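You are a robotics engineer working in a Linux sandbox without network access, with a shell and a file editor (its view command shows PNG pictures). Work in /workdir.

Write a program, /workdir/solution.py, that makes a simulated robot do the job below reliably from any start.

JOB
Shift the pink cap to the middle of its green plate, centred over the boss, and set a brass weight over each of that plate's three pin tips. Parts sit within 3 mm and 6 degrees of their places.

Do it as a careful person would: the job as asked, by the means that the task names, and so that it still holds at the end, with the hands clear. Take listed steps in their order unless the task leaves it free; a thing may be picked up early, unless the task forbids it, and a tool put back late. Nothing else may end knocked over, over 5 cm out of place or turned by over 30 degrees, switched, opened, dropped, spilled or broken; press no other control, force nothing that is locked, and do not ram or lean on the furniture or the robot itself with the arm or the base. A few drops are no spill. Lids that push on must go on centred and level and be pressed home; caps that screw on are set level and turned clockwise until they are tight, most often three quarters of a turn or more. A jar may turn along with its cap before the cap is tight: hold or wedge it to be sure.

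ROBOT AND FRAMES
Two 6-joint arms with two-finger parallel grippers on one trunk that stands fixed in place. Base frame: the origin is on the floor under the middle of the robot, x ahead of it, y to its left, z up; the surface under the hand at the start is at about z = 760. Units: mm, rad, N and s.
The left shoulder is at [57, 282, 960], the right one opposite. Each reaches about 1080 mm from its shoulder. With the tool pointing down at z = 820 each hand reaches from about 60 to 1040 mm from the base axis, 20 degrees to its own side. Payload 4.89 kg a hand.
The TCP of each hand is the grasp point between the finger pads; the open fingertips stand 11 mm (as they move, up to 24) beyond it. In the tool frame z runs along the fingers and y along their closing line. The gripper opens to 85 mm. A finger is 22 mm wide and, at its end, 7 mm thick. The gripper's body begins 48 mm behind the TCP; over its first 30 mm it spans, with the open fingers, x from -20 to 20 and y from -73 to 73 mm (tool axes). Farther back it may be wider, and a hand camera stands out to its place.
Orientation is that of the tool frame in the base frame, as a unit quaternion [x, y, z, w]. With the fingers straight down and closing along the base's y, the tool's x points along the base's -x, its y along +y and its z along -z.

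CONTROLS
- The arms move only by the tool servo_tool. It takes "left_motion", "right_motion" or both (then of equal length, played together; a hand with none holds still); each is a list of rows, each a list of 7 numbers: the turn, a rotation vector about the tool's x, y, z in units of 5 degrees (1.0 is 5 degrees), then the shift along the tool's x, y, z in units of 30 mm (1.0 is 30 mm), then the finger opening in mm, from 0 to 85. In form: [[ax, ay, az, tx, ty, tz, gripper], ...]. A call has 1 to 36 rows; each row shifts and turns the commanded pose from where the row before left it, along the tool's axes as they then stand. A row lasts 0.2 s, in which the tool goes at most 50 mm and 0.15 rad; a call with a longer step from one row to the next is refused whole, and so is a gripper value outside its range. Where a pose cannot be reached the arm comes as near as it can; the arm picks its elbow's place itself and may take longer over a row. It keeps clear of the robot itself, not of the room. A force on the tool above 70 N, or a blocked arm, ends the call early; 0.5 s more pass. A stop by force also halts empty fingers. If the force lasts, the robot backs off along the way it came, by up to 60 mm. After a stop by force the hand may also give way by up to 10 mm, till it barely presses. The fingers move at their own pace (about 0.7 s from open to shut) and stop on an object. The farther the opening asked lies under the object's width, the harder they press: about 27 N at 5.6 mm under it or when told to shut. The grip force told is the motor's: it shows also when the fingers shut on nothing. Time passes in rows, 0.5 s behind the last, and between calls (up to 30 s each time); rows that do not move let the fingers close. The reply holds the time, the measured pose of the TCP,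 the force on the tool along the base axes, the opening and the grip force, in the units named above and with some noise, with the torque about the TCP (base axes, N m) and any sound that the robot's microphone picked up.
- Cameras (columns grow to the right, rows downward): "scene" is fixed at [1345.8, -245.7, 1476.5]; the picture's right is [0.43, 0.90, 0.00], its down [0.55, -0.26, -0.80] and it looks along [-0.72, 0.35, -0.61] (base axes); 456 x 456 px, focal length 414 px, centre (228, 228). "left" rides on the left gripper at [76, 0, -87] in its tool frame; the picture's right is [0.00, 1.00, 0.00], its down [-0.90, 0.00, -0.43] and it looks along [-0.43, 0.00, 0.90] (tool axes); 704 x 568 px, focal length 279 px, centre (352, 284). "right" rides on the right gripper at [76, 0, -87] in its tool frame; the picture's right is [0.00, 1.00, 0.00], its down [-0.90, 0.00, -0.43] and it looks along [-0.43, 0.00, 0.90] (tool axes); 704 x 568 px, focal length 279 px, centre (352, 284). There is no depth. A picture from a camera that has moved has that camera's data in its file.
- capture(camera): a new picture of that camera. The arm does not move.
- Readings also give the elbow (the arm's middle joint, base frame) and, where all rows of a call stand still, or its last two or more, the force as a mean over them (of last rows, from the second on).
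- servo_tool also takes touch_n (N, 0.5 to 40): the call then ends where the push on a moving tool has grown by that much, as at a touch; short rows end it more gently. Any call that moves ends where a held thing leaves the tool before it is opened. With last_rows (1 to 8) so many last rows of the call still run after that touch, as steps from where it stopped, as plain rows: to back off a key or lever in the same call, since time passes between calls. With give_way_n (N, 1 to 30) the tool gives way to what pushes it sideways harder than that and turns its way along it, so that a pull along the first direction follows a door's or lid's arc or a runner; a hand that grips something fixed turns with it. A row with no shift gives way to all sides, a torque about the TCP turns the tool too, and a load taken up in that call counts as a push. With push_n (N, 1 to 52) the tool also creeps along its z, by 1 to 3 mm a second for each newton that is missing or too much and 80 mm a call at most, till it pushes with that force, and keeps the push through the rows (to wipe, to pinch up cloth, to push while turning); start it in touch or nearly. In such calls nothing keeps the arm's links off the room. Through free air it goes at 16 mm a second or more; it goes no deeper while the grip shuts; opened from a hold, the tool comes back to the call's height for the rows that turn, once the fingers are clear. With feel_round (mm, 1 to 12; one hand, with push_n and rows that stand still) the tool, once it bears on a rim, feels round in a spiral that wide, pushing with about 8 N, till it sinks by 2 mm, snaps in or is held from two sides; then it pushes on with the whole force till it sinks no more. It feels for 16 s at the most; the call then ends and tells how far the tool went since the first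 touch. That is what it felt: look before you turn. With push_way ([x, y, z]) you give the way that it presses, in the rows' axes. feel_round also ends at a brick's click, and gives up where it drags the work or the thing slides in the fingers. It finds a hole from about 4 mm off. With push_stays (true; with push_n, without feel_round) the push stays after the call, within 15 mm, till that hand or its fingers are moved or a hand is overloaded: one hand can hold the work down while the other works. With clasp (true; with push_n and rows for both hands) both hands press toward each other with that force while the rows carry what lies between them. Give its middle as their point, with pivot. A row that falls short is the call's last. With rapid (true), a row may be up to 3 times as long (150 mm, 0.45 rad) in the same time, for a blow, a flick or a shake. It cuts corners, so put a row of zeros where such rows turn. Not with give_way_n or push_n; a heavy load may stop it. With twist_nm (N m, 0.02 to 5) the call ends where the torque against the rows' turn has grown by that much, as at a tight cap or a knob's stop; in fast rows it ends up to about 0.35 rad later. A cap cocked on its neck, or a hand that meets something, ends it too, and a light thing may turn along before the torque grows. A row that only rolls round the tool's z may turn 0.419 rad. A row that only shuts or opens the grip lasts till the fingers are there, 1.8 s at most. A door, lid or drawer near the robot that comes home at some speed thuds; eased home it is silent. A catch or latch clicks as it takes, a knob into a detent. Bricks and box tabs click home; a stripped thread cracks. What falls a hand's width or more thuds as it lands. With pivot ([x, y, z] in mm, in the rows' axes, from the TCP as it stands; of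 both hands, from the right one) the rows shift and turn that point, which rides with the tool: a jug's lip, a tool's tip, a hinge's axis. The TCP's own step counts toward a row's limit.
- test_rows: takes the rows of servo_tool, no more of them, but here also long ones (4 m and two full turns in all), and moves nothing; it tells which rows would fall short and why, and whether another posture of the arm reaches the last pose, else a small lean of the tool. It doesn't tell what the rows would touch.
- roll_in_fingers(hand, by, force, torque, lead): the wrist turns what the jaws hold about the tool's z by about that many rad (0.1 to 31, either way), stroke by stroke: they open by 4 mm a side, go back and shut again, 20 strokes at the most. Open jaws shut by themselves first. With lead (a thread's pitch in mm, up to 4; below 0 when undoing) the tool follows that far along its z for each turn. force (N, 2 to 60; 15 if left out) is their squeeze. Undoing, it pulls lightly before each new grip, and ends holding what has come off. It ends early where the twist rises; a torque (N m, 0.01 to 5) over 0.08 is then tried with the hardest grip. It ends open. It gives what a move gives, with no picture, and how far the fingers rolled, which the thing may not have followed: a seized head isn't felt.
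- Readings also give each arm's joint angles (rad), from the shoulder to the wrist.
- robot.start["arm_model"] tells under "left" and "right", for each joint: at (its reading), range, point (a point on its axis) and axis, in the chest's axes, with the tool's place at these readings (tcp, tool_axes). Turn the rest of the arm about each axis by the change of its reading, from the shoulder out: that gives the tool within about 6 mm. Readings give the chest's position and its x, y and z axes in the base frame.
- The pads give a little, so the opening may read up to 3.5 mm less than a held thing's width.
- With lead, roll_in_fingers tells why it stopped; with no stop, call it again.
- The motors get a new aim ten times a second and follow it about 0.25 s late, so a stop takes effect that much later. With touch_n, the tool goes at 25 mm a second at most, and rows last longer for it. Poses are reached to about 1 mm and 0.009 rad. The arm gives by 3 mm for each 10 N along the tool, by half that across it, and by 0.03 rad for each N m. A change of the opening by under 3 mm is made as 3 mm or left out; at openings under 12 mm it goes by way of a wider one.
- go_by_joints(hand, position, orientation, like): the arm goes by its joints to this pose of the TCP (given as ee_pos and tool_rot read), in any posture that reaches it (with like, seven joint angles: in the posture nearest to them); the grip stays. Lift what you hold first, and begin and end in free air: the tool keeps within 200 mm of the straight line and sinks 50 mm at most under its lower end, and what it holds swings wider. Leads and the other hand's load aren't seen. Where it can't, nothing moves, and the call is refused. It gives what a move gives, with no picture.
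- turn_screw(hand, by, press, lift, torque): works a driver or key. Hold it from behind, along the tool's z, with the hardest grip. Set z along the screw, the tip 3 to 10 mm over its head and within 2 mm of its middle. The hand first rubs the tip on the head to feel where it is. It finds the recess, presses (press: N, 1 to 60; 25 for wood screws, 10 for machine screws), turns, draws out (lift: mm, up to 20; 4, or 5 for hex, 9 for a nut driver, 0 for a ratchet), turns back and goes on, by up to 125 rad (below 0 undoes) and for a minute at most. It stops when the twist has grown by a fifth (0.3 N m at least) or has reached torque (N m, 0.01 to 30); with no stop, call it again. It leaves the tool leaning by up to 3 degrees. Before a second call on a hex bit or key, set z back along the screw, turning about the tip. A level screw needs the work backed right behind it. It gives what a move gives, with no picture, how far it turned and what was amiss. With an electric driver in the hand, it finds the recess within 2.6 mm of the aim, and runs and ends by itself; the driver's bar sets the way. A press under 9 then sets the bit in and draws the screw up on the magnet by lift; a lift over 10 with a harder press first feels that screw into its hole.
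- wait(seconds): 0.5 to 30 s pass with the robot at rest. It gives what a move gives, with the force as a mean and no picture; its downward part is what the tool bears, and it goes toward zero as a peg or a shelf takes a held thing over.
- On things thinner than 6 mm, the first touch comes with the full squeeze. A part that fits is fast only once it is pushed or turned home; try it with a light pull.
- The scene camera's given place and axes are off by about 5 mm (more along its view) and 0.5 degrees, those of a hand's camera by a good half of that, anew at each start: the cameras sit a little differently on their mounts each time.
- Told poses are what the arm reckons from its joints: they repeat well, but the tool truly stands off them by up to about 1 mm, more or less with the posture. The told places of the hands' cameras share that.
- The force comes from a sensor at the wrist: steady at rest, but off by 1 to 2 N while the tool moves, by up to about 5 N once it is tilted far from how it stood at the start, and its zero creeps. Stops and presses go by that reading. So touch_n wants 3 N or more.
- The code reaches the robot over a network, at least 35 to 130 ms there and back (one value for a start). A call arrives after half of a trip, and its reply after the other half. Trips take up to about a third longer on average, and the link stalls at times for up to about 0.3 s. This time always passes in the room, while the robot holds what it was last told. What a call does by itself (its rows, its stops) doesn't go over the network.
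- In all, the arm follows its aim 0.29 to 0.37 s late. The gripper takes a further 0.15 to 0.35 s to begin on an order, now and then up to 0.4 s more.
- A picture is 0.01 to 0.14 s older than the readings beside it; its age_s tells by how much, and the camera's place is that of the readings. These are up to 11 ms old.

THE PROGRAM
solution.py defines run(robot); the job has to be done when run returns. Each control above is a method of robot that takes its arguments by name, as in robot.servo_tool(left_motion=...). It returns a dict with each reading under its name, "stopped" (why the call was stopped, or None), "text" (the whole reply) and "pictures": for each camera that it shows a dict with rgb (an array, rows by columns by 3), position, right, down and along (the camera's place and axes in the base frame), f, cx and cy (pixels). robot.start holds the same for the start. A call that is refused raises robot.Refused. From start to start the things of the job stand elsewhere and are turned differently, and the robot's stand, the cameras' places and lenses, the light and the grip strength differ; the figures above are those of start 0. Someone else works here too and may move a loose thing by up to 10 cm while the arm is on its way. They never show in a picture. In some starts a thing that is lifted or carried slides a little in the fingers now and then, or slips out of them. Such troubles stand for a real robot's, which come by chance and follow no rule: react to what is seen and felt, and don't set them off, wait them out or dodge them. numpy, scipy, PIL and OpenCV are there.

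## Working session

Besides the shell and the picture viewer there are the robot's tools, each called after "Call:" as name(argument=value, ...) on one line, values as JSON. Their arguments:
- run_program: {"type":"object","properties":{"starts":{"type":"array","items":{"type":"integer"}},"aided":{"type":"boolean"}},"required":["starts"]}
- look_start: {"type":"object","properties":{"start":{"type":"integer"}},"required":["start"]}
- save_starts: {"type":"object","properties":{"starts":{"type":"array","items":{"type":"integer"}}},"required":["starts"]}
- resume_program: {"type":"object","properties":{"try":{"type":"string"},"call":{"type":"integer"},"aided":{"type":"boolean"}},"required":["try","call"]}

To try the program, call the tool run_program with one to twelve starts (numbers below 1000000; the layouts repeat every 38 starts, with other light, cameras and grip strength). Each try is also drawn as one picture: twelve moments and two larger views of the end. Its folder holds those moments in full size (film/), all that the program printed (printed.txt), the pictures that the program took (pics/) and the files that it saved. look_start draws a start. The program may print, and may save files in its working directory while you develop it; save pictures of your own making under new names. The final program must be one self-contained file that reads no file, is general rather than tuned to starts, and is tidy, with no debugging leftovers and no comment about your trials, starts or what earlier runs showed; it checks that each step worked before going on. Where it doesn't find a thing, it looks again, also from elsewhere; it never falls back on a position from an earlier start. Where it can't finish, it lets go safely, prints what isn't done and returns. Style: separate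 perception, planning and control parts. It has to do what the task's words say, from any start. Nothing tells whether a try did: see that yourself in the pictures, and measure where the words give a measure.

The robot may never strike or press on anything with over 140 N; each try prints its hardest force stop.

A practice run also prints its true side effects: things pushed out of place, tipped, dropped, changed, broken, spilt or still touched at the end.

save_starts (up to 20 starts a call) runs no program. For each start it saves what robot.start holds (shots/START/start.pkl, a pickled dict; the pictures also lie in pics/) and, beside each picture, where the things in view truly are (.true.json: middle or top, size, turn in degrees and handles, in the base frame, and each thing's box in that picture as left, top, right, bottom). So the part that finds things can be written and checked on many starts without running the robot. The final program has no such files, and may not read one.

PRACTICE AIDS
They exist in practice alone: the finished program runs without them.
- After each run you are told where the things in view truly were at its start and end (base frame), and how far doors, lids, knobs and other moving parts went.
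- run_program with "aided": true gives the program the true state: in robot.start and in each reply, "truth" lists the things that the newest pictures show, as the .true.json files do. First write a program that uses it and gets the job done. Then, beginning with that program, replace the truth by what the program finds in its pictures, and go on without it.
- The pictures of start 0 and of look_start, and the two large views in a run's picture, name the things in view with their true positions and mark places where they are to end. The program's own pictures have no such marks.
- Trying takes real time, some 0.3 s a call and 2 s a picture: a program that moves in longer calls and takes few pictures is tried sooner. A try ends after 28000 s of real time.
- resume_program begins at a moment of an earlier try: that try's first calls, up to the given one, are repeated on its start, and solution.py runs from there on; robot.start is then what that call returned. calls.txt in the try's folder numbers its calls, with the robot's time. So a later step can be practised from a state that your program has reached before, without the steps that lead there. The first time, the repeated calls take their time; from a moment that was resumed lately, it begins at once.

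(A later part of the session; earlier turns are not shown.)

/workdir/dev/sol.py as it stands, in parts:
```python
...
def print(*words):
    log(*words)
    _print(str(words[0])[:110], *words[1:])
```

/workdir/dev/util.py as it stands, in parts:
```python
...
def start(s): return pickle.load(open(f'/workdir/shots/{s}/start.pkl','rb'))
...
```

```bash
cd /workdir; cat src/c_planning.py
```

```text
# ======================================================================================
# Planning
# ======================================================================================

CRUISE_Z = Plate.HEIGHT + 90.0
DRAWER_PULLS = (0.0, 100.0, 160.0, 150.0, 140.0, 120.0, 80.0)
SPINS = Pose(R=np.array([rotation(UP * turn) for turn in np.arange(0, 360, 4) * DEG]))

Posture = namedtuple("Posture", "wrist angles joint forearm slack")
Stance = namedtuple("Stance", "tool cost")
Move = namedtuple("Move", "arm part source pick target put cost")


class Arm:
    """One arm: a turning base, two links in an upright plane, and a wrist of three joints."""

    ROLL_LIMIT = 2.95

    def __init__(self, start, side):
        model, chest = start["arm_model"][side], np.array(start["chest position"])
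        points, tcp = np.array(model["point"]) + chest, np.array(model["tcp"]) + chest
        normal, pointing = unit(model["axis"][1]), np.array(model["tool_axes"][2])
        self.side, self.base = side, points[0]
        self.span = norm(cross(points[3] - points[1], normal)) + norm(cross(points[4] - points[3], normal))
        self.hand = (tcp - points[5]) @ pointing
        wrist = tcp - pointing * self.hand
        self.link = abs((wrist - points[5]) @ unit(model["axis"][5]))
        self.offset = (wrist - self.base) @ normal

    def heading(self, place):
        x, y, _ = (place - self.base).T
        return np.arctan2(y, x) - np.arcsin(np.clip(self.offset / np.hypot(x, y), -1, 1))

    def posture(self, tool):
        """The wrist's place and angles, its first joint, the forearm's end, and the reach to spare.

        The tool may be one pose or a stack of them.
        """
        x, y, z = np.moveaxis(tool.R, -1, 0)
        wrist = tool.p - z * self.hand
        heading = self.heading(wrist)
        ahead, normal = level(heading), level(heading + np.pi / 2)
        link = np.cross(z, normal)
        link /= np.linalg.norm(link, axis=-1, keepdims=True) + 1e-9
        angles = np.array([np.arctan2(link[..., 2], (link * ahead).sum(-1)),
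                           np.arccos(np.clip((z * normal).sum(-1), -1, 1)),
                           np.arctan2((link * y).sum(-1), -(link * x).sum(-1))])
        joint = wrist - self.link * link
        slack = self.span - np.linalg.norm(joint - self.offset * normal - self.base, axis=-1)
        return Posture(wrist, angles, joint, joint - 1.1 * self.offset * normal, slack)

    def allows(self, posture, spare=1.5):
        off_the_trunk = np.minimum(posture.wrist[..., 0], posture.joint[..., 0]) > self.base[0] + 150
        in_reach = (posture.slack > spare) & (posture.slack < 500)
        return off_the_trunk & in_reach & (abs(posture.angles[2]) < self.ROLL_LIMIT)

    def within_reach(self, tool):
        """The tool pose, drawn in toward the base if the arm would fall short of it."""
        posture = self.posture(tool)
        return tool.shifted(level(self.heading(posture.wrist)) * min(posture.slack - 1.0, 0.0))

    def path(self, start, goal):
        """A function from 0..1 to tool poses on the way, on which no wrist joint winds up."""
        step = start.step_to(goal)
        if norm(step[3:]) < 0.1 and norm(step[:3]) < 200:
            return lambda share: start.nudged(share * step)
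        first, last = self.posture(start), self.posture(goal)

        def pose_at(share):
            wrist = first.wrist + share * (last.wrist - first.wrist)
            pitch, swing, roll = first.angles + share * (last.angles - first.angles)
            ahead = level(self.heading(wrist))
            normal, link = cross(UP, ahead), ahead * np.cos(pitch) + UP * np.sin(pitch)
            z = normal * np.cos(swing) + cross(normal, link) * np.sin(swing)
            p = np.r_[(wrist + z * self.hand)[:2], start.p[2] + share * (goal.p[2] - start.p[2])]
            return Pose(p, np.column_stack([-link, cross(link, z), z])).spun(roll)

        return pose_at

    def parked(self):
        """A pose high beside the robot, out of the other arm's way."""
        return leaning(self.base + [300.0, np.sign(self.base[1]) * 190.0, 140.0], np.pi, 0.0)

    def viewpoint(self, mount, place, height=CRUISE_Z, aside=0.0, turn=30 * DEG, lean=30 * DEG):
        """A tool pose from which the camera sees a place clear of the fingers, or None.

        The camera is turned off the arm's heading by turn and stands beside the place by aside.
        """
        azimuth = self.heading(place) + np.sign(self.offset) * turn
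        compromises = [(shift, less) for shift in range(-140, 141, 20) for less in (0, 15, 30, 45)]
        for shift, less in sorted(compromises, key=lambda pair: abs(pair[0]) + 3 * pair[1]):
            tool = leaning(UP * height, azimuth, lean - less * DEG)
            eye = tool @ mount
            sight = eye.R @ [0.0, -0.3, 1.0]
            spot = eye.p + sight * (place[2] - eye.p[2]) / sight[2]
            tool = tool.shifted(place - spot + level(azimuth + np.pi / 2) * aside + level(self.heading(place)) * shift)
            if self.allows(self.posture(tool), spare=20.0):
                return tool
        return None


class Gripper:
    """The shape of a hand, in the tool frame."""

    PAD_WIDTH, MARGIN = 22.0, 3.0
    BULK = np.array([(0, y, -70, 22) for y in (-50, -25, 0, 25, 50)]
                    + [(x, y, z, 12) for x, z in ((76, -87), (88, -112)) for y in (-20, 0, 20)]
                    + [(55, 0, -100, 20), (-45, 0, -115, 25), (0, 0, -110, 45), (0, 0, -170, 48)], float)

    @staticmethod
    def tip(opening):
        """How far the fingertips stand beyond the TCP: they move on an arc."""
        return np.sqrt(57.15 ** 2 - (opening / 2 - 5.2) ** 2) - 33.15

    @classmethod
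    def fingertips(cls, opening):
        return np.array([(0.0, side * (opening / 2 + 3.5), cls.tip(opening)) for side in (-1, 1)])

    @classmethod
    def balls(cls, part):
        """Balls (x, y, z, radius) that cover the hand while it opens and shuts on the part."""
        finger = [(0, 11, 0), (0, 11, 7.5), (9, 11, 8), (18, 11, 9), (28, 11, 12), (38, 14, 20), (50, 18, 28)]
        return np.r_[[(x * breadth, side * (opening / 2 + out), cls.tip(opening) - back, 0.0)
                      for opening, rows in ((part.opening, finger), (2 * part.radius, finger[:2]))
                      for back, breadth, out in rows for x in (-1, 0, 1) for side in (-1, 1)], cls.BULK]

    @classmethod
    def grasps(cls, part):
        """Every firm grasp across the part, as a Stance in its frame, the best first."""
        tip, flank = cls.tip(2 * part.radius), UP * np.arange(part.flank[0] + 0.25, part.flank[1], 0.5)[:, None]
        grasps = []
        for pitch in np.arange(-175, 181, 5) * DEG:
            centred = leaning(flank.mean(0), 0.0, pitch)
            for across in (-8, -6, -4, -2, 0, 2, 4, 6, 8):
                for depth in (0, 2, 4, 7, 11):
                    tool = centred @ Pose((-across, 0.0, depth - tip))
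                    x, _, z = tool.local(flank).T
                    contact = 0.5 * ((abs(x) < cls.PAD_WIDTH / 2 - cls.MARGIN) & (z < tip - 1.0)).sum()
                    if contact >= 7.5:
                        grasps.append(Stance(tool, 0.3 * (np.ptp(part.flank) - contact)
                                             + 0.015 * across ** 2 + 0.04 * (11 - depth)))
        return sorted(grasps, key=lambda grasp: grasp.cost)


class Surroundings:
    """What the hand has to keep off: the fixture, as it stands round the plate, and loose parts."""

    BLOCKS = [((-128, -111), (121, 115), 2.0),       # the plate with its glue bead
              ((115, 75), (198, 115), 3.0),          # its tab
              ((-128, 110), (121, 157), -3.0),       # the blocks that carry it
              ((-205, 323), (235, 334), 65.0)]       # the drawer's front pane
    GUARD = ((-230, 333), (1000, 373), 100.0)        # the fixed rail over the shut drawer's front
    WORK_AREA = ((-700, -590), (220, 333))           # beyond it stand tall things and controls
    CLUTTER = 12.0                                   # allowed for on bench that was not seen to be bare

    def __init__(self, plate, loose=(), felt=(), bare=()):
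        """Loose parts are given as (part, place of its middle), felt things as the places touched."""
        self.plate, self.bare = plate, bare
        self.shut = plate.pose @ Pose((0.0, -plate.pull, 0.0))
        low, high, top = self.GUARD
        self.guard = (np.subtract(low, (0, plate.pull)), np.subtract(high, (0, plate.pull)), top)
        self.posts = [(plate.pose.p, 7.0, plate.pose.p[2] + 13.0)]
        self.posts += [(pin, 5.0, pin[2] + Plate.PIN_HEIGHT) for pin in plate.pose.place(Plate.PINS)]
        self.posts += [(place, part.radius + 2.0, place[2] + part.half_height + 2.0) for part, place in loose]
        self.posts += [(place, 4.0, place[2] + 2.0) for place in felt]

    def clearance(self, middles, radii, part, pose):
        """How far each ball stays off everything on its way down to the part at this pose."""
        lowest = np.where(radii > 0, BENCH_Z + self.CLUTTER * is_new(pose.p, self.bare), BENCH_Z - 4)
        clear = middles[..., 2] - np.maximum(part.foot(pose), lowest)
        local = self.plate.pose.local(middles)
        for low, high, top in self.BLOCKS + [self.guard]:
            beside = np.linalg.norm(local[..., :2] - np.clip(local[..., :2], low, high), axis=-1)
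            clear = np.minimum(clear, np.maximum(np.where(beside > 0, beside, -np.inf), local[..., 2] - top))
        for place, radius, top in self.posts:
            beside = np.linalg.norm(middles[..., :2] - place[:2], axis=-1) - radius
            clear = np.minimum(clear, np.maximum(beside, middles[..., 2] - top))
        return clear - radii

    def in_work_area(self, place):
        local = self.shut.local(place)[:2]
        return bool((local == np.clip(local, *self.WORK_AREA)).all())

    def kept_in(self, tool):
        """The tool pose, moved aside if the hand would come low over either end of the work area."""
        (_, right), (_, left) = self.WORK_AREA
        _, y, z = self.shut.local(tool.p)
        return tool.shifted(self.shut.R[:, 1] * (np.clip(y, right, left - 65) - y)) if z < 150 else tool


class Planner:
    """Chooses arm, grasp and tool poses to bring one kind of part from one pose to another."""

    MOST_LEAN = 72 * DEG

    def __init__(self, part, arms):
        self.part, self.arms = part, arms
        self.grasps, self.balls = Gripper.grasps(part), Gripper.balls(part)

    def stance(self, arm, grasp, pose, surroundings):
        """The best tool pose for this grasp of the part at this pose, or None."""
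        tools = pose @ SPINS @ grasp
        lean, skew = np.arccos(np.clip(-tools.axis[:, 2], -1, 1)), abs(tools.R[:, 2, 1])
        usable = (lean < self.MOST_LEAN) & (skew < 0.26)
        if not usable.any():
            return None
        posture = arm.posture(tools)
        usable &= arm.allows(posture) & arm.allows(arm.posture(tools.shifted(UP * (CRUISE_Z - tools.p[:, 2:]))))
        k = np.flatnonzero(usable)
        if not len(k):
            return None
        middles = np.concatenate([self.balls[:, :3] @ tools.R[k].transpose(0, 2, 1) + tools.p[k, None],
                                  posture.wrist[k, None], posture.joint[k, None], posture.forearm[k, None]], 1)
        radii = np.r_[self.balls[:, 3], 62.0, 62.0, 42.0]
        clear = surroundings.clearance(middles, radii, self.part, pose)
        least, bulk = clear.min(1), clear[:, radii > 0].min(1)
        roll = posture.angles[2, k] * np.sign(arm.offset)
        cost = (np.maximum(6 - least, 0) + 0.05 * np.maximum(12 - least, 0) + 0.02 * np.maximum(50 - bulk, 0)
                + 0.15 * np.maximum(25 - posture.slack[k], 0) + 6 * skew[k]
                + 0.6 * abs(lean[k] - 15 * DEG) + 0.15 * abs(roll - 2.6))
        cost[(least < 2.5) | (bulk < 8)] = np.inf
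        best = cost.argmin()
        return Stance(Pose(tools.p[k[best]], tools.R[k[best]]), cost[best]) if np.isfinite(cost[best]) else None

    def _from_above(self, grasp, *poses):
        """Whether the grasp can come from far enough above with the part at each of the poses."""
        return all(abs(angle(grasp.axis, -UP) - angle(pose.axis, UP)) < self.MOST_LEAN for pose in poses)

    def reaches(self, target, surroundings):
        """Whether any hand can hold the part at the target."""
        return any(self.stance(arm, grasp.tool, target, surroundings)
                   for grasp in self.grasps if self._from_above(grasp.tool, target) for arm in self.arms)

    def direct(self, source, target, surroundings):
        """The best move from source to target in one grasp, or None."""
        best, grasps = None, [grasp for grasp in self.grasps if self._from_above(grasp.tool, source, target)]
        for handicap, arm in enumerate(self.arms):
            for grasp in grasps:
                limit = (best.cost if best else np.inf) - grasp.cost - 1.5 * handicap
                if limit <= 0:
                    break
                put = self.stance(arm, grasp.tool, target, surroundings)
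                pick = put and put.cost < limit and self.stance(arm, grasp.tool, source, surroundings)
                if pick and put.cost + pick.cost < limit:
                    cost = grasp.cost + put.cost + pick.cost + 1.5 * handicap
                    best = Move(arm, self.part, source, pick.tool, target, put.tool, cost)
        return best

    def detour(self, source, surroundings):
        """A move to a bare spot that leaves the part more upright or easier to take, or None.

        No grasp turns the cap right over, but set on its rim past its balance it settles on its mouth.
        """
        for tilt in np.multiply(self.part.tilts, DEG):
            spots = [spot for spot in surroundings.bare
                     if tilt < angle(source.axis, UP) - 20 * DEG or is_new(spot, [source.p])]
            azimuths = np.multiply((120, -120, 90, -90) if np.sin(tilt) > 0.1 else (0,), DEG)
            for spot, azimuth in product(spots, azimuths):
                rest = self.part.resting(spot, UP * np.cos(tilt) + level(azimuth) * np.sin(tilt), BENCH_Z)
                move = self.direct(source, rest, surroundings)
                if move:
                    return move
        return None


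def aligned(tool, held, target):
    """The tool pose nearest to this one that has the held part exactly at the target."""
    now = tool @ held
    R = rotation(cross(now.axis, target.axis) / np.sinc(angle(now.axis, target.axis) / np.pi)) @ tool.R
    return Pose(target.p - R @ held.p, R)
```

```bash
cd /workdir; cat src/d_control.py
```

```text
# ======================================================================================
# Control
# ======================================================================================

class Hand:
    """Drives one arm and its gripper, and takes its pictures."""

    ROWS_PER_CALL = 36

    def __init__(self, robot, side):
        self.robot, self.side = robot, side
        self.arm, self.camera = Arm(robot.start, side), Camera()
        self.readings, self.opening, self.blocked = robot.start, 85.0, []
        self.aim = self.pose
        self.mount = self.aim.inverse() @ View(robot.start["pictures"][side], self.camera).told

    def reading(self, name):
        return self.readings[f"{self.side}_{name}"]

    @property
    def pose(self):
        return Pose(self.reading("ee_pos"), Rotation.from_quat(self.reading("tool_rot")).as_matrix())

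    def look(self):
        return View(self.robot.capture(camera=self.side)["pictures"][self.side], self.camera)

    def look_from(self, tool):
        self.travel(tool)
        return self.look()

    def _play(self, poses, **options):
        """Sends the tool through the poses. Tells why it was stopped, or None."""
        for first in range(0, len(poses), self.ROWS_PER_CALL):
            rows, aim = [], self.aim
            for pose in map(self.arm.within_reach, poses[first:first + self.ROWS_PER_CALL]):
                step, aim = aim.step_to(pose), pose
                rows.append([*np.r_[step[3:] / (5 * DEG), step[:3] / 30].tolist(), self.opening])
            try:
                self.readings = self.robot.servo_tool(**{f"{self.side}_motion": rows}, **options)
            except self.robot.Refused as refusal:
                raise Trouble(f"a move was refused: {refusal}") from refusal
            self.aim = self.pose if self.readings["stopped"] else aim
            if self.readings["stopped"]:
                return self.readings["stopped"]
        return None

    def _way(self, start, goal, stride):
        """Poses from start to goal, at most a stride apart, easing in and out."""
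        path = self.arm.path(start, goal)
        samples = [path(share) for share in np.linspace(0, 1, 13)]
        steps = np.array([a.step_to(b) for a, b in zip(samples, samples[1:])])
        rows = 12 * max(np.linalg.norm(steps[:, :3], axis=1).max() / stride,
                        np.linalg.norm(steps[:, 3:], axis=1).max() / 0.13)
        count = int(rows) + (4 if rows > 2 else 1)
        speeds = np.minimum(np.minimum(np.arange(count) + 1, count - np.arange(count)), 3 if rows > 2 else 1)
        return [path(share) for share in np.cumsum(speeds) / speeds.sum()]

    def move(self, *goals, stride=42.0):
        """Goes through free air by way of the goals, comes to rest and checks that it arrived."""
        poses = [pose for a, b in zip((self.aim, *goals), goals) for pose in self._way(a, b, stride)]
        stopped = self._play(poses + [goals[-1]] * 2)
        miss = self.aim.step_to(self.pose)
        if norm(miss[:3]) > 2.0 or norm(miss[3:]) > 0.02:
            self.aim = self.pose
        if stopped and "held thing" not in stopped:
            self.blocked.append(goals[-1].p)
        if stopped or norm(miss[:3]) > 6.0 or norm(miss[3:]) > 0.06:
            raise Trouble(stopped or f"the {self.side} hand did not get where it was sent")

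    def travel(self, goal):
        """Goes to the goal above everything that stands on the bench."""
        def lifted(pose):
            return [pose.shifted(UP * (CRUISE_Z - pose.p[2]))] if pose.p[2] < CRUISE_Z - 1 else []

        self.move(*lifted(self.aim), *lifted(goal), goal)

    def feel(self, goal, stride, force):
        """Creeps toward the goal until the tool meets that force. Tells whether it did."""
        count = int(norm(goal.p - self.aim.p) / stride) + 1
        path = self.arm.path(self.aim, goal)
        return self._play([path((i + 1) / count) for i in range(count)], touch_n=force) is not None

    def feel_round(self, force, width):
        """Bears down and circles till the tool sinks or is held from two sides. Tells whether it was."""
        stopped = self._play([self.aim] * 4, push_n=force, push_way=(-UP @ self.aim.R).tolist(), feel_round=width)
        self.aim = self.pose
        return stopped is not None

    def set_opening(self, opening):
        self.opening = float(opening)
        self._play([self.aim] * 4)

    def holds(self, part):
        return self.opening < 2 * part.radius and abs(self.reading("opening") - 2 * part.radius + 1) < 4


class Carry:
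    """Carries out one planned move: takes the part, watches it in the fingers and sets it down."""

    TOUCH_N = 4.5
    HOVER = 20.0

    def __init__(self, hand, move):
        self.hand, self.move, self.part = hand, move, move.part
        self.seen, self.obstacles = None, []

    @property
    def held(self):
        """The part's pose in the tool frame."""
        return self.hand.mount @ self.seen

    def pick(self):
        hand, part, pick = self.hand, self.part, self.move.pick
        closing = pick.R[:, 1]
        rise = unit(UP - closing * closing[2])
        hand.opening = part.opening
        hand.travel(pick.shifted(rise * 45))
        view = hand.look()
        if part.fills(view, self.move.source) < 0.8:
            raise Trouble(f"the {part.name} is no longer where it was seen")
        source = part.follow(view, self.move.source, 1.5, 0.3)
        pick = pick.shifted((source.p - self.move.source.p) * [1, 1, 0])
        if hand.feel(pick, stride=5.0, force=8.0):
            if norm(hand.pose.p - pick.p) > 4:
                self.obstacles = list(hand.pose.place(Gripper.fingertips(part.opening)))
                raise Trouble(f"the fingers met something on their way down to the {part.name}")
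            hand.move(hand.aim.shifted(UP * 1.5))
        hand.set_opening(2 * part.radius - 8)
        if not hand.holds(part):
            raise Trouble(f"the fingers did not shut on the {part.name}")
        view = hand.look()
        pose = part.follow(view, hand.pose @ self._between_pads(hand.pose.inverse() @ source), 1.5, 0.4)
        self.seen = view.told.inverse() @ pose
        log("pick", part.name, source.p - self.move.source.p, "held", self.held.p, "planned", (pick.inverse() @ self.move.source).p, hand.reading("opening"), hand.reading("finger_force"))
        if part.fills(view, pose) < 0.6:
            raise Trouble(f"the {part.name} does not sit in the fingers as planned")
        hand.move(hand.aim.shifted(rise * 30), stride=15.0)

    @staticmethod
    def _between_pads(held):
        """Shut fingers centre a part and set its axis along their pads."""
        flat = np.array([1.0, 0.0, 1.0])
        z, y = unit(held.axis * flat), np.array([0.0, 1.0, 0.0])
        return Pose(held.p * flat, np.column_stack([cross(y, z), y, z]))

    def watch(self):
        """Takes a picture and follows the part, which may have slid. Gives the view and the pose."""
        view = self.hand.look()
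        guess = view.told @ self.seen
        pose = self.part.follow(view, guess, 0.9, 2.5)
        log("slid", pose.p - guess.p, angle(pose.axis, guess.axis) / DEG)
        self.seen = view.told.inverse() @ pose
        return view, pose

    def put(self, plate=None):
        """Sets the part down at its target, which is taken relative to the plate if one is given."""
        hand, part, target = self.hand, self.part, self.move.target
        hover = aligned(self.move.put, self.held, target).shifted(UP * self.HOVER)
        hand.travel(hover)
        for _ in range(3):
            if not hand.holds(part):
                raise Trouble(f"the {part.name} slipped out of the fingers")
            view, pose = self.watch()
            if plate:
                target = plate.seen_in(view) @ plate.pose.inverse() @ self.move.target
            if self._lower(pose, target, over_pin=plate and part is WEIGHT):
                return self.release()
            hand.move(hand.aim.shifted(UP * 12), hover, stride=10.0)
        raise Trouble(f"the {part.name} does not come to rest at its place")

    def _lower(self, pose, target, over_pin):
        """Lowers the part from its pose till it bears. Tells whether it then rests at the target."""
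        hand = self.hand
        tool, held = aligned(hand.aim, hand.aim.inverse() @ pose, target), hand.pose.inverse() @ pose
        hand.move(tool.shifted(UP * 9), stride=10.0)
        bears = hand.feel(tool.shifted(UP * -11), stride=1.2, force=self.TOUCH_N)
        log("put", self.part.name, bears, (hand.pose @ held).p - target.p, "slack", hand.arm.posture(tool).slack)
        if bears and over_pin and hand.holds(self.part) and (hand.pose @ held).p[2] > target.p[2] + 1.2:
            bears = hand.feel_round(force=9.0, width=4.0)
            log("round", bears, (hand.pose @ held).p - target.p)
        miss = (hand.pose @ held).p - target.p
        return bears and hand.holds(self.part) and norm(miss[:2]) < 4.5 and miss[2] < (3.0 if over_pin else 7.0)

    def release(self):
        self.hand.set_opening(self.part.opening)
        self.hand.move(self.hand.aim.shifted(UP * 40), stride=12.0)

    def has_dropped(self):
        return self.seen is not None and not self.hand.holds(self.part)

    def give_up(self):
        """Takes a part that is still held back to where it came from, and lets go."""
        hand, pick = self.hand, self.move.pick
        if self.seen is not None and hand.holds(self.part):
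            if apart(hand.aim.p, pick.p) > 8:
                with reporting():
                    hand.travel(pick.shifted(UP * 25))
            hand.feel(hand.aim.shifted(UP * (pick.p[2] - 10 - hand.aim.p[2])), stride=2.0, force=self.TOUCH_N)
        self.release()


class Drawer:
    """Slides the drawer by the block that sticks out from under the plate's near corner."""

    GRASP = leaning((-120.7, 133.2, 5.7), 90 * DEG, 35 * DEG)
    BLOCK_WIDTH, OPENING, GIVE, MOST_FORCE = 10.0, 36.0, 2.5, 30.0

    @classmethod
    def slide(cls, hand, plate, pull):
        """Brings the drawer so far out, or home if the pull is zero. Gives the pull that the hand felt."""
        grasp = plate.pose @ cls.GRASP
        hand.opening = cls.OPENING
        hand.travel(grasp.shifted(UP * 45))
        try:
            if hand.feel(grasp, stride=5.0, force=8.0):
                raise Trouble("the fingers met something on their way down to the drawer")
            hand.set_opening(0.0)
            if abs(hand.reading("opening") - cls.BLOCK_WIDTH) > 3:
                raise Trouble("the fingers did not shut on the drawer's block")
            beyond = plate.pulled(pull + np.sign(pull - plate.pull) * cls.GIVE)
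            hand.feel(beyond.pose @ cls.GRASP, stride=4.0, force=cls.MOST_FORCE)
            log("drawer", pull, hand.pose.p - grasp.p, hand.readings["stopped"], hand.reading("contact_force"))
            return plate.pull + (hand.pose.p - grasp.p) @ plate.pose.R[:, 1]
        finally:
            hand.set_opening(cls.OPENING)
            hand.move(hand.aim.shifted(UP * 40), stride=12.0)
```

```bash
cd /workdir; cat src/e_job.py; cat dev/build.sh dev/hook.py dev/edit.py dev/x5.py
```

```text
# ======================================================================================
# The job
# ======================================================================================

Goal = namedtuple("Goal", "name part place")

GOALS = [Goal("the cap over the boss", CAP, (0.0, 0.0, 0.0)),
         Goal("a weight over the far corner pin", WEIGHT, tuple(Plate.PINS[0])),
         Goal("a weight over the pin of the far side", WEIGHT, tuple(Plate.PINS[1])),
         Goal("a weight over the near corner pin", WEIGHT, tuple(Plate.PINS[2]))]


class Job:
    """Looks, plans and acts in turn until every goal is seen to be met."""

    ROUNDS, MOST_DETOURS, MOST_BLOCKS = 45, 8, 3
    LOOKOUTS = [(560.0, -50.0), (850.0, 150.0), (560.0, 300.0), (820.0, -200.0), (520.0, -350.0), (950.0, 350.0)]

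    def __init__(self, robot):
        self.robot = robot
        self.hands = {side: Hand(robot, side) for side in ("left", "right")}
        self.cameras = {"scene": Camera(), **{side: hand.camera for side, hand in self.hands.items()}}
        self.hand, self.calibrated, self.plate = None, set(), None
        self.planners = {part: Planner(part, []) for part in (CAP, WEIGHT)}
        views = [View(picture, self.cameras[name]) for name, picture in robot.start["pictures"].items()]
        self.clues = {part: part.places(views) for part in (CAP, WEIGHT)}
        self.open_goals, self.unchecked = list(GOALS), None
        self.attempts, self.detours, self.dead_ends = Counter(), Counter(), Counter()
        self.obstacles = []

    def do(self):
        for place in self.clues[CAP][:1] + 2 * self.LOOKOUTS:
            with reporting():
                self.find_plate(place)
                break
        for _ in range(self.ROUNDS if self.plate else 0):
            goals = [goal for goal in self.open_goals if self.dead_ends[goal] < 2]
            with reporting():
                if sum(len(hand.blocked) for hand in self.hands.values()) > self.MOST_BLOCKS:
                    return
                elif self.unchecked:
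                    self.audit()
                elif not goals:
                    return
                elif not self.advance(goals[0]):
                    self.dead_ends[goals[0]] += 1

    def finish(self):
        """Shuts the drawer, takes the hands clear and tells what is left undone."""
        if self.plate:
            with reporting():
                self.set_drawer(0.0)
        for hand in self.hands.values():
            with reporting():
                hand.travel(hand.arm.parked())
        undone = [goal.name for goal in self.open_goals]
        undone += [f"checking {self.unchecked.name}"] if self.unchecked else []
        undone += ["shutting the drawer"] if self.plate and self.plate.pull else []
        print(f"Not done: {'; '.join(undone)}." if undone else "Done: the cap and the three weights are in place.")

    # ---- Looking ---------------------------------------------------------------------

    def use(self, hand):
        """Makes this the working hand; the other one gets out of its way."""
        if hand is not self.hand:
            other = next(other for other in self.hands.values() if other is not hand)
            other.travel(other.arm.parked())
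            self.hand = hand
        if self.plate and hand not in self.calibrated:
            self.calibrate(self.plate, spread=1.0, turn=0.2 * DEG)
            self.calibrated.add(hand)

    def views_of(self, place, *outlooks):
        """Pictures of a place, one for each outlook, by a hand that can take them."""
        for hand in sorted(self.hands.values(), key=lambda hand: hand is not self.hand):
            tools = [self.viewpoint(hand, place, **outlook) for outlook in outlooks]
            if all(tools):
                self.use(hand)
                return [hand.look_from(tool) for tool in tools]
        return []

    def viewpoint(self, hand, place, **outlook):
        """A tool pose from which to see a place, or None. A way that was blocked is not tried again."""
        tool = hand.arm.viewpoint(hand.mount, place, **outlook)
        if tool and self.plate:
            tool = Surroundings(self.plate).kept_in(tool)
        return tool if tool and is_new(tool.p, hand.blocked, 60.0) else None

    def overview(self, place):
        return self.views_of(np.r_[place[:2], BENCH_Z], dict(height=1000.0))

    def survey(self, place):
        """Wide views of a place: from a hand high above it and from the fixed camera."""
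        views = self.overview(place)
        return views + [View(self.robot.capture(camera="scene")["pictures"]["scene"], self.cameras["scene"])]

    def sight_plate(self, place):
        """The rough pose of the glued plate, if it is round about a place."""
        for view in self.overview(place):
            plate = Plate.search(view, place)
            if plate:
                return Pose(np.r_[plate.pose.p[:2], Plate.HEIGHT], plate.pose.R)
        raise Trouble("the glued plate is not to be seen from here")

    def find_plate(self, place):
        pose = self.calibrate(Plate(self.sight_plate(place)), spread=8.0, turn=3 * DEG)
        if pose is None:
            raise Trouble("the plate does not look the same from all sides")
        self.plate, self.calibrated = Plate(pose), {self.hand}

    def calibrate(self, plate, spread, turn):
        """Finds how the working hand's camera sits, from views of the plate at several turns and leans.

        Gives the plate's pose as these views have it, or None if they don't agree.
        """
        hand = self.hand
        tools = [self.viewpoint(hand, plate.pose.p, turn=aside * DEG, lean=lean * DEG)
                 for aside, lean in ((30, 50), (30, 15), (100, 10), (165, -15))]
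        views = [hand.look_from(tool) for tool in tools if tool]
        if views:
            pose, agreeing = plate.fit(views, spread, turn, calibrate=hand.camera)
            log("calibrated", hand.side, len(views), pose.p, agreeing, hand.camera.correction.p)
            if agreeing >= 80 * len(views):
                return pose
        hand.camera.correction = Pose()
        return None

    def target(self, goal):
        return self.plate.pose @ Pose(goal.place + UP * goal.part.half_height)

    def settled(self):
        """The parts that are in their places, as (part, place)."""
        return [(goal.part, self.target(goal).p) for goal in GOALS if goal not in self.open_goals]

    def loose(self, part, places):
        """Those of the places that lie in the work area and are not taken by a settled part."""
        return [place for place in filter(Surroundings(self.plate).in_work_area, places)
                if all(apart(place, other) > part.radius for kind, other in self.settled() if kind is part)]

    def note(self, part, places):
        """Makes these the first clues to where such parts are."""
        self.clues[part] = places + [clue for clue in self.clues[part] if is_new(clue, places)]

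    def inspect(self, part, place, known):
        """Looks closely at a place. Gives the pose of a part there that isn't known yet, or None, and the views."""
        views = self.views_of(place, dict(aside=120.0), dict(aside=-120.0))
        for third_look in False, True:
            if third_look:
                views += self.views_of(place, dict(lean=5 * DEG, turn=60 * DEG))
            nearby = [other for other in self.loose(part, part.places(views))
                      if apart(other, place) < 150 and is_new(other, known, part.radius)]
            for other in sorted(nearby, key=lambda other: apart(other, place))[:3]:
                sighting = part.identify(views, other)
                log("inspect", part.name, place, other, sighting.pose.p, sighting.pose.axis, sighting.score)
                if sighting.score > 0.66:
                    return sighting.pose, views
            if not nearby:
                break
        return None, views

    def find(self, part):
        """Yields the loose parts of this kind, each with the views that show it. It looks all over if need be."""
        looked_at, found = [], []
        for lookout in [None] + self.LOOKOUTS:
            if lookout:
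                self.note(part, self.loose(part, part.places(self.survey(lookout)))[:4])
            for place in self.loose(part, self.clues[part])[:5]:
                if is_new(place, looked_at + found):
                    pose, views = self.inspect(part, place, found)
                    looked_at.append(place)
                    if pose:
                        found.append(pose.p)
                        yield pose, views

    def audit(self):
        """Looks at the plate and notes which goals are met, the newest one with most care."""
        self.set_drawer(0.0)
        newest = self.unchecked
        place = (self.target(newest).p + self.plate.pose.p) / 2
        views = self.views_of(place, dict(aside=110.0, height=910.0), dict(aside=-110.0, height=910.0))
        met = []
        for goal in (goal for goal in GOALS if goal not in self.open_goals):
            target = self.target(goal).p
            tolerance = 1.8 if goal is newest and goal.part is CAP and self.attempts[goal] < 3 else 2.8
            if self.miss(goal, views) <= tolerance or self.miss(goal, self.views_of(
                    target, dict(aside=70.0), dict(aside=-70.0, lean=15 * DEG))) <= tolerance:
                met.append(goal)
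            else:
                self.note(goal.part, [target])
        self.open_goals, self.unchecked = [goal for goal in GOALS if goal not in met], None

    def miss(self, goal, views):
        """How far the views show the goal's part from its place; endless if they don't show it there."""
        if not views:
            return np.inf
        target = self.plate.seen_in(*views) @ self.plate.pose.inverse() @ self.target(goal)
        sighting = goal.part.fit_resting(views, target)
        log("audit", goal.name, sighting.pose.p - target.p, sighting.score)
        return apart(sighting.pose.p, target.p) if sighting.score > 0.5 else np.inf

    # ---- Acting ----------------------------------------------------------------------

    def surroundings(self, part, source, views, bare=()):
        """What stands round a part that is to be taken, as the views show it."""
        parts = self.settled()
        for kind in CAP, WEIGHT:
            count = sum(goal.part is kind for goal in self.open_goals)
            parts += [(kind, place) for place in self.loose(kind, kind.places(views))[:count]
                      if apart(place, source.p) > part.radius + kind.radius - 4]
        return Surroundings(self.plate, parts, self.obstacles, bare)

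    def set_drawer(self, pull):
        """Slides the drawer until the plate is seen to stand so far out."""
        slides = 0
        while abs(self.plate.pull - pull) > (5.0 if pull else 0.0):
            slides += 1
            if slides > 3:
                raise Trouble("the drawer does not slide")
            self.use(self.hands["left"])
            with reporting():
                self.plate = self.plate.pulled(Drawer.slide(self.hand, self.plate, pull))
            seen = self.plate.pull + self.plate.pose.local(self.sight_plate(self.plate.pose.p).p)[1]
            log("drawer seen", self.plate.pull, seen)
            self.plate = self.plate.pulled(seen if seen > 3.0 else 0.0)

    def in_reach(self, goal, pull):
        """Whether a hand could set the goal's part with the drawer so far out."""
        plate = self.plate.pulled(pull)
        shift = plate.pose.p - self.plate.pose.p
        surroundings = Surroundings(plate, [(part, place + shift) for part, place in self.settled()])
        return self.planners[goal.part].reaches(self.target(goal).shifted(shift), surroundings)

    def bring_in_reach(self, goal):
        """Leaves the drawer shut if that will do, or else pulls it out. Tells whether the goal is then in reach."""
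        for pull in DRAWER_PULLS:
            if self.in_reach(goal, pull):
                self.set_drawer(pull)
                if self.in_reach(goal, self.plate.pull):
                    return True
        return False

    def detour(self, part, source, views):
        """Looks for bare bench, where the part lies and in front of the plate, and plans a move to it."""
        spots = [self.plate.pose.place([x, y, BENCH_Z - Plate.HEIGHT])
                 for x in (-470, -520) for y in (0, -70, 70, -140, 140)]
        wide = self.views_of(spots[0], dict(height=1000.0, lean=20 * DEG))
        if abs(part.foot(source) - BENCH_Z) < 3:
            spots.insert(0, np.r_[source.p[:2], BENCH_Z])
        bare = [spot for spot in spots if any(is_bare(view, spot, part, source) for view in wide)][:4]
        return self.planners[part].detour(source, self.surroundings(part, source, views + wide, bare))

    def advance(self, goal):
        """One move to the goal, or to a spot from which that is easier. Tells whether there was one."""
        part, planner = goal.part, self.planners[goal.part]
        planner.arms = sorted((hand.arm for hand in self.hands.values()), key=lambda arm: arm is not self.hand.arm)
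        if not self.bring_in_reach(goal):
            print(f"No hand reaches far enough to set {goal.name}.")
            return False
        for source, views in self.find(part):
            move = planner.direct(source, self.target(goal), self.surroundings(part, source, views))
            if move:
                self.carry_out(move, self.plate)
                self.open_goals.remove(goal)
                self.attempts[goal] += 1
                self.unchecked = goal
                return True
            move = self.detours[goal] < self.MOST_DETOURS and self.detour(part, source, views)
            if move:
                self.carry_out(move)
                self.detours[goal] += 1
                self.note(part, [move.target.p])
                return True
        print(f"There is no {part.name} that can be taken.")
        self.obstacles = []
        return False

    def carry_out(self, move, plate=None):
        log("move", move.arm.side, move.cost, move.target.p, move.target.axis, "pick", move.pick.p, move.pick.axis, move.pick.R[:, 0], "put", move.put.axis, move.put.R[:, 0])
        part = move.part
        self.use(self.hands[move.arm.side])
        self.clues[part] = [clue for clue in self.clues[part] if is_new(clue, [move.source.p])]
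        carry = Carry(self.hand, move)
        try:
            carry.pick()
            carry.put(plate)
        except TROUBLES:
            self.note(part, [move.source.p])
            self.obstacles += carry.obstacles
            if carry.has_dropped():
                self.note(part, [np.r_[self.hand.pose.p[:2], move.source.p[2]]])
            carry.give_up()
            raise


def run(robot):
    job = Job(robot)
    try:
        job.do()
    finally:
        job.finish()
cd /workdir; cat src/*.py dev/log.py > dev/sol.py; [ -n "$1" ] && cp dev/sol.py solution.py; true


import pickle as _pickle
_run = run


class _Spy:
    def __init__(self, robot):
        self.r, self.start, self.Refused, self.rec = robot, robot.start, robot.Refused, []

    def __getattr__(self, name):
        def call(**kw):
            out = getattr(self.r, name)(**kw)
            self.rec.append((name, {k: v for k, v in out.items() if k not in ("pictures", "text")},
                             {c: {k: v for k, v in p.items() if k != "rgb"} for c, p in out.get("pictures", {}).items()} if name == "capture" else None))
            return out
        return call


def run(robot):
    spy = _Spy(robot)
    try:
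        _run(spy)
    finally:
        _pickle.dump(spy.rec, open("rec.pkl", "wb"))
def sub(f,a,b):
    f='/workdir/src/'+f; s=open(f).read(); assert s.count(a)==1,(s.count(a),a); open(f,'w').write(s.replace(a,b))
def between(f,a,b,new):
    f='/workdir/src/'+f; s=open(f).read(); i=s.index(a); j=s.index(b,i) if b else len(s); open(f,'w').write(s[:i]+new+s[j:])


_job_run = run
def run(robot):
    rng = np.random.default_rng(int(abs(sum(robot.start["left_ee_pos"])) * 10) + SEED)
    state = dict(armed=None, dropped=Counter(), job=None)
    play, put, advance = Hand._play, Carry.put, Job.advance
    def _advance(self, goal):
        state["goal"] = goal
        return advance(self, goal)
    def _put(self, plate=None):
        goal = state["goal"]
        if plate and not state["dropped"][goal] and rng.random() < (0.4 if goal.part is CAP else 0.8):
            state["armed"] = rng.uniform(0.0, 1.0)
        state["dropped"][goal] += bool(plate)
        return put(self, plate)
    def _play(self, poses, **options):
        if state["armed"] is None:
            return play(self, poses, **options)
        k, state["armed"] = int(state["armed"] * (len(poses) - 3)), None
        rows, aim = [], self.aim
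        for i, pose in enumerate((poses + [poses[-1]] * 3)[:min(k + 4, 36)]):
            step, aim = aim.step_to(pose), pose
            rows.append([*np.r_[step[3:] / (5 * DEG), step[:3] / 30].tolist(), self.opening + 14 * (i >= k)])
        robot.servo_tool(**{f"{self.side}_motion": rows}); self.aim = aim
        play(self, [aim] * 4)
        out = robot.capture(camera="scene")
        log("DROP at", aim.p, [(t["name"][:1], t["centre"], t["tilt"]) for t in out.get("truth", []) if t["name"] in ("pink cap", "brass weight")])
        return "the held thing left the tool (test)"
    Hand._play, Carry.put, Job.advance = _play, _put, _advance
    _job_run(robot)
SEED = 0
```

```bash
cd /workdir; cat > dev/hook.py <<'EOF'


import pickle as _pickle
_run = run


class _Spy:
    def __init__(self, robot):
        self.r, self.start, self.Refused, self.rec = robot, robot.start, robot.Refused, []

    def __getattr__(self, name):
        def call(**kw):
            out = getattr(self.r, name)(**kw)
            self.rec.append((name, {k: v for k, v in out.items() if k not in ("pictures",)},
                             {c: {k: v for k, v in p.items() if k != "rgb"} for c, p in out.get("pictures", {}).items()} if name == "capture" else None))
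            return out
        return call


def run(robot):
    spy = _Spy(robot)
    try:
        _run(spy)
    finally:
        _pickle.dump(spy.rec, open("rec.pkl", "wb"))
EOF
ls runs | tail -30; cat dev/tr.py dev/res.py dev/log.py dev/held.py; cat solution.py; sed -n 180,200p runs/019_start5/calls.txt | cut -c1-250
```

```text
011_start14
011_start2
011_start23
011_start8
012_start24
013_start24
014_start4
015_start118
015_start138
016_start156
016_start157
016_start158
016_start161
016_start163
016_start164
016_start167
016_start168
016_start169
016_start170
017_start15
017_start36
018_start15
018_start36
019_start0
019_start1
019_start3
019_start5
019_start7
019_start9
020_start3
from held import *
r,a,b=sys.argv[1],int(sys.argv[2]),int(sys.argv[3]); s=int(r.split('start')[1]); st=start(s%38); A={h:Arm(st,h) for h in ('left','right')}; prev={}
for i,n,d,png in recs(r):
    for h in A:
        T=tool(d,h)
        if a<=i<=b and (h not in prev or norm(prev[h].p-T.p)>.3 or d['stopped'] and h in d['stopped']):
            P=A[h].posture(T); print(i,n[:5],h[0],T.p.round(0),T.axis,T.R[:,0],'el',np.round(d[h+'_elbow']),'j',P.joint.round(0),'sl',round(P.slack),'q',np.array(d[h+'_joint angles']),d[h+'_opening'],(d['stopped'] or '')[:75])
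        prev[h]=T
    if png and a<=i<=b: print('    ',os.path.basename(png))
import sys,glob,re,os
for r in sys.argv[1:]:
  for d in sorted(glob.glob(f'/workdir/runs/{r}*'),key=lambda d:int(d.split('start')[1])):
    L=open(d+'/log.txt').read().splitlines()
    print(os.path.basename(d),open(d+'/calls.txt').read().splitlines()[-1],'|',L[-1][:40] if L else '')
    for l in L:
        if re.match('Trouble|Not |round|Traceback|\\w*Error',l): print('     ',l[:170])


np.set_printoptions(suppress=True, precision=2, linewidth=200)
_print = print


def log(*words):
    with open("log.txt", "a") as f:
        _print(*(round(float(w), 2) if isinstance(w, (float, np.floating)) else w for w in words), file=f)


def print(*words):
    log(*words)
    _print(str(words[0])[:110], *words[1:])
from util import *
import sys
def recs(r):
    """[(n, name, readings merged with truth, png path)]"""
    R=pickle.load(open(f'/workdir/runs/{r}/rec.pkl','rb')); pngs=sorted(p for p in glob.glob(f'/workdir/runs/{r}/pics/*.png') if not os.path.basename(p).startswith('000'))
    pngs.sort(key=lambda p:int(os.path.basename(p).split('_')[0])); out=[]; last={}
    for i,(name,d,p) in enumerate(R,1):
        last={**last,**d}; out.append((i,name,last,pngs.pop(0) if name=='capture' else None))
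    return out
def tool(d,side='left'): return Pose(d[side+'_ee_pos'],Rotation.from_quat(d[side+'_tool_rot']).as_matrix())
if __name__=='__main__':
  for r in sys.argv[1:]:
    print(r)
    for i,name,d,png in recs(r):
        if d['stopped'] and 'touch' not in d['stopped']: print('  ',i,d['stopped'][:90],d['left_opening'])
        if name!='capture' or d['left_finger_force']<5: continue
        T=tool(d); ts=[t for t in d['truth'] if t['name'] in('pink cap','brass weight')]
        if not ts: print('  ',i,'none'); continue
        t=min(ts,key=lambda t:norm(T.p-t['centre']))
        print('  ',os.path.basename(png)[:3],t['name'][:5],T.local(t['centre']).round(1),'t',t['tilt'],'z',round(T.p[2]),d['left_opening'],d['left_finger_force'],'p',round(np.degrees(np.arcsin(T.R[2,0]))))
def run(robot):
    print(robot.start["text"][:900])
    out = robot.wait(seconds=1.0)
    print(out["right_ee_pos"], out["left_ee_pos"])
    out = robot.capture(camera="scene")
180 478.4 s servo_tool
181 480.6 s servo_tool
182 480.7 s capture
183 483.1 s servo_tool
184 484.9 s servo_tool
185 487.5 s servo_tool
186 490.4 s servo_tool
187 490.4 s capture
188 493.5 s servo_tool
189 493.6 s capture
190 499.9 s servo_tool
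191 501.5 s servo_tool
192 504.1 s servo_tool
193 508.5 s servo_tool
194 508.6 s capture
195 511.7 s servo_tool
196 511.8 s capture
197 518.1 s servo_tool
198 519.7 s servo_tool
199 522.2 s servo_tool
200 526.7 s servo_tool
```

```bash
cd /workdir/dev; python tr.py 019_start5 186 200; cat > ../solution.py <<'EOF'
def run(robot):
    print(robot.start["text"][:1500])
    for rows in ([[0,0,0,0,0,0,46.0]]*3, [[0,0,0,0,0,-0.5,46.0]]*4+[[0,0,0,0,0,0,46.0]]*3):
        out = robot.servo_tool(left_motion=rows)
        print(out["text"][:600])
EOF
```

```text
186 servo l [ 552. -125.  891.] [ 0.09 -0.5  -0.86] [ 0.15 -0.85  0.5 ] el [ 254.  300. 1319.] j [ 450.   41. 1066.] sl 280 q [0.52 0.56 0.   1.71 2.63 1.18 2.34] 46.4 
     224_left.png
188 servo l [ 316. -168.  892.] [ 0.09 -0.49 -0.87] [ 0.15 -0.85  0.5 ] el [ 161.  295. 1354.] j [ 236.   18. 1058.] sl 388 q [0.85 0.39 0.   2.04 2.88 1.31 2.65] 46.4 
     226_left.png
190 servo l [ 418. -296.  846.] [ 0.43  0.38 -0.82] [-0.61 -0.54 -0.57] el [ 217.   92. 1180.] j [ 270. -299. 1062.] sl 72 q [1.11 1.03 0.   0.85 1.7  2.15 1.88] 46.4 
192 servo l [ 418. -296.  886.] [ 0.43  0.38 -0.82] [-0.61 -0.54 -0.57] el [ 213.   99. 1192.] j [ 270. -300. 1102.] sl 66 q [1.11 0.99 0.   0.81 1.63 2.15 1.88] 46.4 
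193 servo l [ 536. -158.  892.] [ 0.06 -0.49 -0.87] [ 0.11 -0.86  0.5 ] el [ 255.  285. 1313.] j [ 443.   12. 1068.] sl 263 q [0.58 0.59 0.   1.66 2.6  1.18 2.35] 46.4 
     231_left.png
195 servo l [ 298. -190.  892.] [ 0.07 -0.49 -0.87] [ 0.11 -0.86  0.5 ] el [ 161.  283. 1350.] j [ 226.   -0. 1057.] sl 375 q [0.89 0.41 0.   2.   2.87 1.31 2.66] 46.4 
     233_left.png
197 servo l [ 418. -297.  849.] [ 0.44  0.38 -0.82] [-0.62 -0.53 -0.58] el [ 216.   91. 1180.] j [ 269. -300. 1065.] sl 72 q [1.11 1.03 0.   0.84 1.69 2.16 1.87] 46.4 
199 servo l [ 418. -297.  890.] [ 0.43  0.38 -0.82] [-0.62 -0.53 -0.57] el [ 213.   98. 1192.] j [ 269. -300. 1105.] sl 65 q [1.11 0.99 0.   0.8  1.62 2.16 1.87] 46.4 
200 servo l [ 537. -157.  891.] [ 0.07 -0.5  -0.86] [ 0.11 -0.86  0.5 ] el [ 256.  286. 1313.] j [ 442.   14. 1065.] sl 266 q [0.57 0.59 0.   1.66 2.62 1.18 2.35] 46.4 
```

Call:
resume_program(try="019_start5", call=190, aided=true)

```text
start 5: the program ran to its end; ended at 504 s after 2 calls; force stops 0; side effects: none; picture: runs/021_start5/film.png
truly, at the start (base frame, mm): pink cap middle [821.0, 133.0, 817.0], turned 167.0 degrees; brass weight middle [570.0, -230.0, 775.0], turned 162.0 degrees; brass weight middle [453.0, -263.0, 775.0], turned -114.0 degrees; brass weight middle [527.0, -278.0, 775.0], turned -121.0 degrees; batch card middle [615.0, 135.0, 760.0], its own corners [[558.0, 65.0, 760.0], [662.0, 57.0, 760.0], [673.0, 205.0, 760.0], [568.0, 212.0, 760.0]], 100% lying open; sponge middle [610.0, -420.0, 776.0]; ink pad middle [615.0, 295.0, 768.0], turned -90.0 degrees; hex key middle [600.0, -35.0, 762.0], turned -65.0 degrees; sample cup middle [660.0, -610.0, 793.0], turned -90.0 degrees; bench scale tare button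 middle [751.0, -546.0, 779.0], slid to -0.0 (shut 0.0, open 2.0); rubber stamp middle [635.0, 410.0, 799.0], turned -85.0 degrees; bench scale middle [850.0, -475.0, 769.0], turned -90.0 degrees; blank left-hand green plate middle [823.0, -211.0, 767.0], turned -88.0 degrees; glued left-hand green plate middle [967.0, 126.0, 805.0], turned -90.0 degrees; sample cup middle [700.0, -695.0, 793.0], turned -90.0 degrees
truly, at the end (base frame, mm): pink cap middle [931.0, 124.0, 815.0], turned 164.0 degrees; brass weight middle [1028.0, 30.0, 817.0], turned -154.0 degrees; brass weight middle [432.0, -285.0, 772.0], turned -48.0 degrees; brass weight middle [775.0, -55.0, 772.0], turned 111.0 degrees; sponge middle [610.0, -420.0, 776.0]; hex key middle [600.0, -35.0, 762.0], turned -65.0 degrees; sample cup middle [660.0, -610.0, 793.0], turned -90.0 degrees; scrap tin middle [585.0, -785.0, 785.0], turned -90.0 degrees; blank left-hand green plate middle [823.0, -213.0, 767.0], turned -88.0 degrees; bench scale tare button middle [751.0, -546.0, 779.0], slid to -0.0 (shut 0.0, open 2.0)
truly, parts that move: bench scale tare button slides from 0 (shut) to 2 (open) mm: -0 at the start, -0 to -0 on the way, -0 at the end; short fixture drawer slides from 0 (shut) to 420 (open) mm: 0 at the start, 0 to 0 on the way, 0 at the end
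clock: 499.9
left_ee_pos: [418.0, -296.1, 845.7]
left_tool_rot: [-0.338, 0.892, 0.106, 0.28]
left_contact_force: [0.2, -0.4, -1.0]
left_wrist_torque: [0.16, -0.05, 0.08]
left_opening: 46.4
left_finger_force: 0.0
left_joint angles: [1.107, 1.026, 0.0, 0.848, 1.7, 2.155, 1.883]
left_elbow: [216.9, 92.1, 1179.9]
left hand out of reach, approached as far as the arm can: row 18 (row 18: the arm would meet the other arm; short by 9.0 mm and 0.0 rad)
right_ee_pos: [359.5, -609.8, 1099.2]
right_tool_rot: [-0.003, 1.0, 0.001, -0.002]
right_contact_force: [0.6, 0.0, 0.0]
right_wrist_torque: [-0.03, 0.05, 0.01]
right_opening: 85.0
right_finger_force: 0.1
right_joint angles: [-0.949, -0.393, 0.0, 1.991, 1.597, 1.573, -0.955]
right_elbow: [-29.1, -284.0, 1353.1]
left joints allow a turn about the tool's z of: [4.887, -1.047]
chest position: [-0.1, 0.0, 960.0]
chest axes: [[1.0, 0.0, 0.0], [0.0, 1.0, 0.0], [0.0, 0.0, 1.0]]
clock: 501.3
left_ee_pos: [418.0, -296.1, 845.8]
left_tool_rot: [-0.338, 0.892, 0.106, 0.28]
left_contact_force: [0.2, -0.1, -1.1]
left_mean force: [0.26, -0.37, -1.02]
left_wrist_torque: [0.13, -0.06, 0.06]
left_opening: 46.4
left_finger_force: 0.1
left_joint angles: [1.107, 1.026, 0.0, 0.85, 1.7, 2.154, 1.883]
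left_elbow: [216.9, 92.1, 1179.9]
right_ee_pos: [359.4, -609.8, 1099.2]
right_tool_rot: [-0.003, 1.0, 0.0, -0.002]
right_contact_force: [0.5, -0.2, 0.2]
right_mean force: [0.55, -0.12, 0.14]
right_wrist_torque: [-0.01, 0.05, 0.01]
right_opening: 85.0
right_finger_force: 0.0
right_joint
clock: 503.5
left_ee_pos: [392.0, -318.5, 894.9]
left_tool_rot: [-0.338, 0.892, 0.106, 0.28]
left_contact_force: [0.8, -0.6, -1.4]
left_mean force: [0.45, -0.28, -1.55]
left_wrist_torque: [0.21, 0.01, 0.08]
left_opening: 46.4
left_finger_force: 0.0
left_joint angles: [1.147, 1.035, 0.0, 0.698, 1.531, 2.147, 1.93]
left_elbow: [204.2, 83.9, 1176.9]
right_ee_pos: [359.4, -609.8, 1099.2]
right_tool_rot: [-0.003, 1.0, 0.001, -0.002]
right_contact_force: [0.7, -0.2, 0.0]
right_mean force: [0.57, -0.12, 0.15]
right_wrist_torque: [0.0, 0.07, 0.01]
right_opening: 85.0
right_finger_force: 0.1
right_join
```

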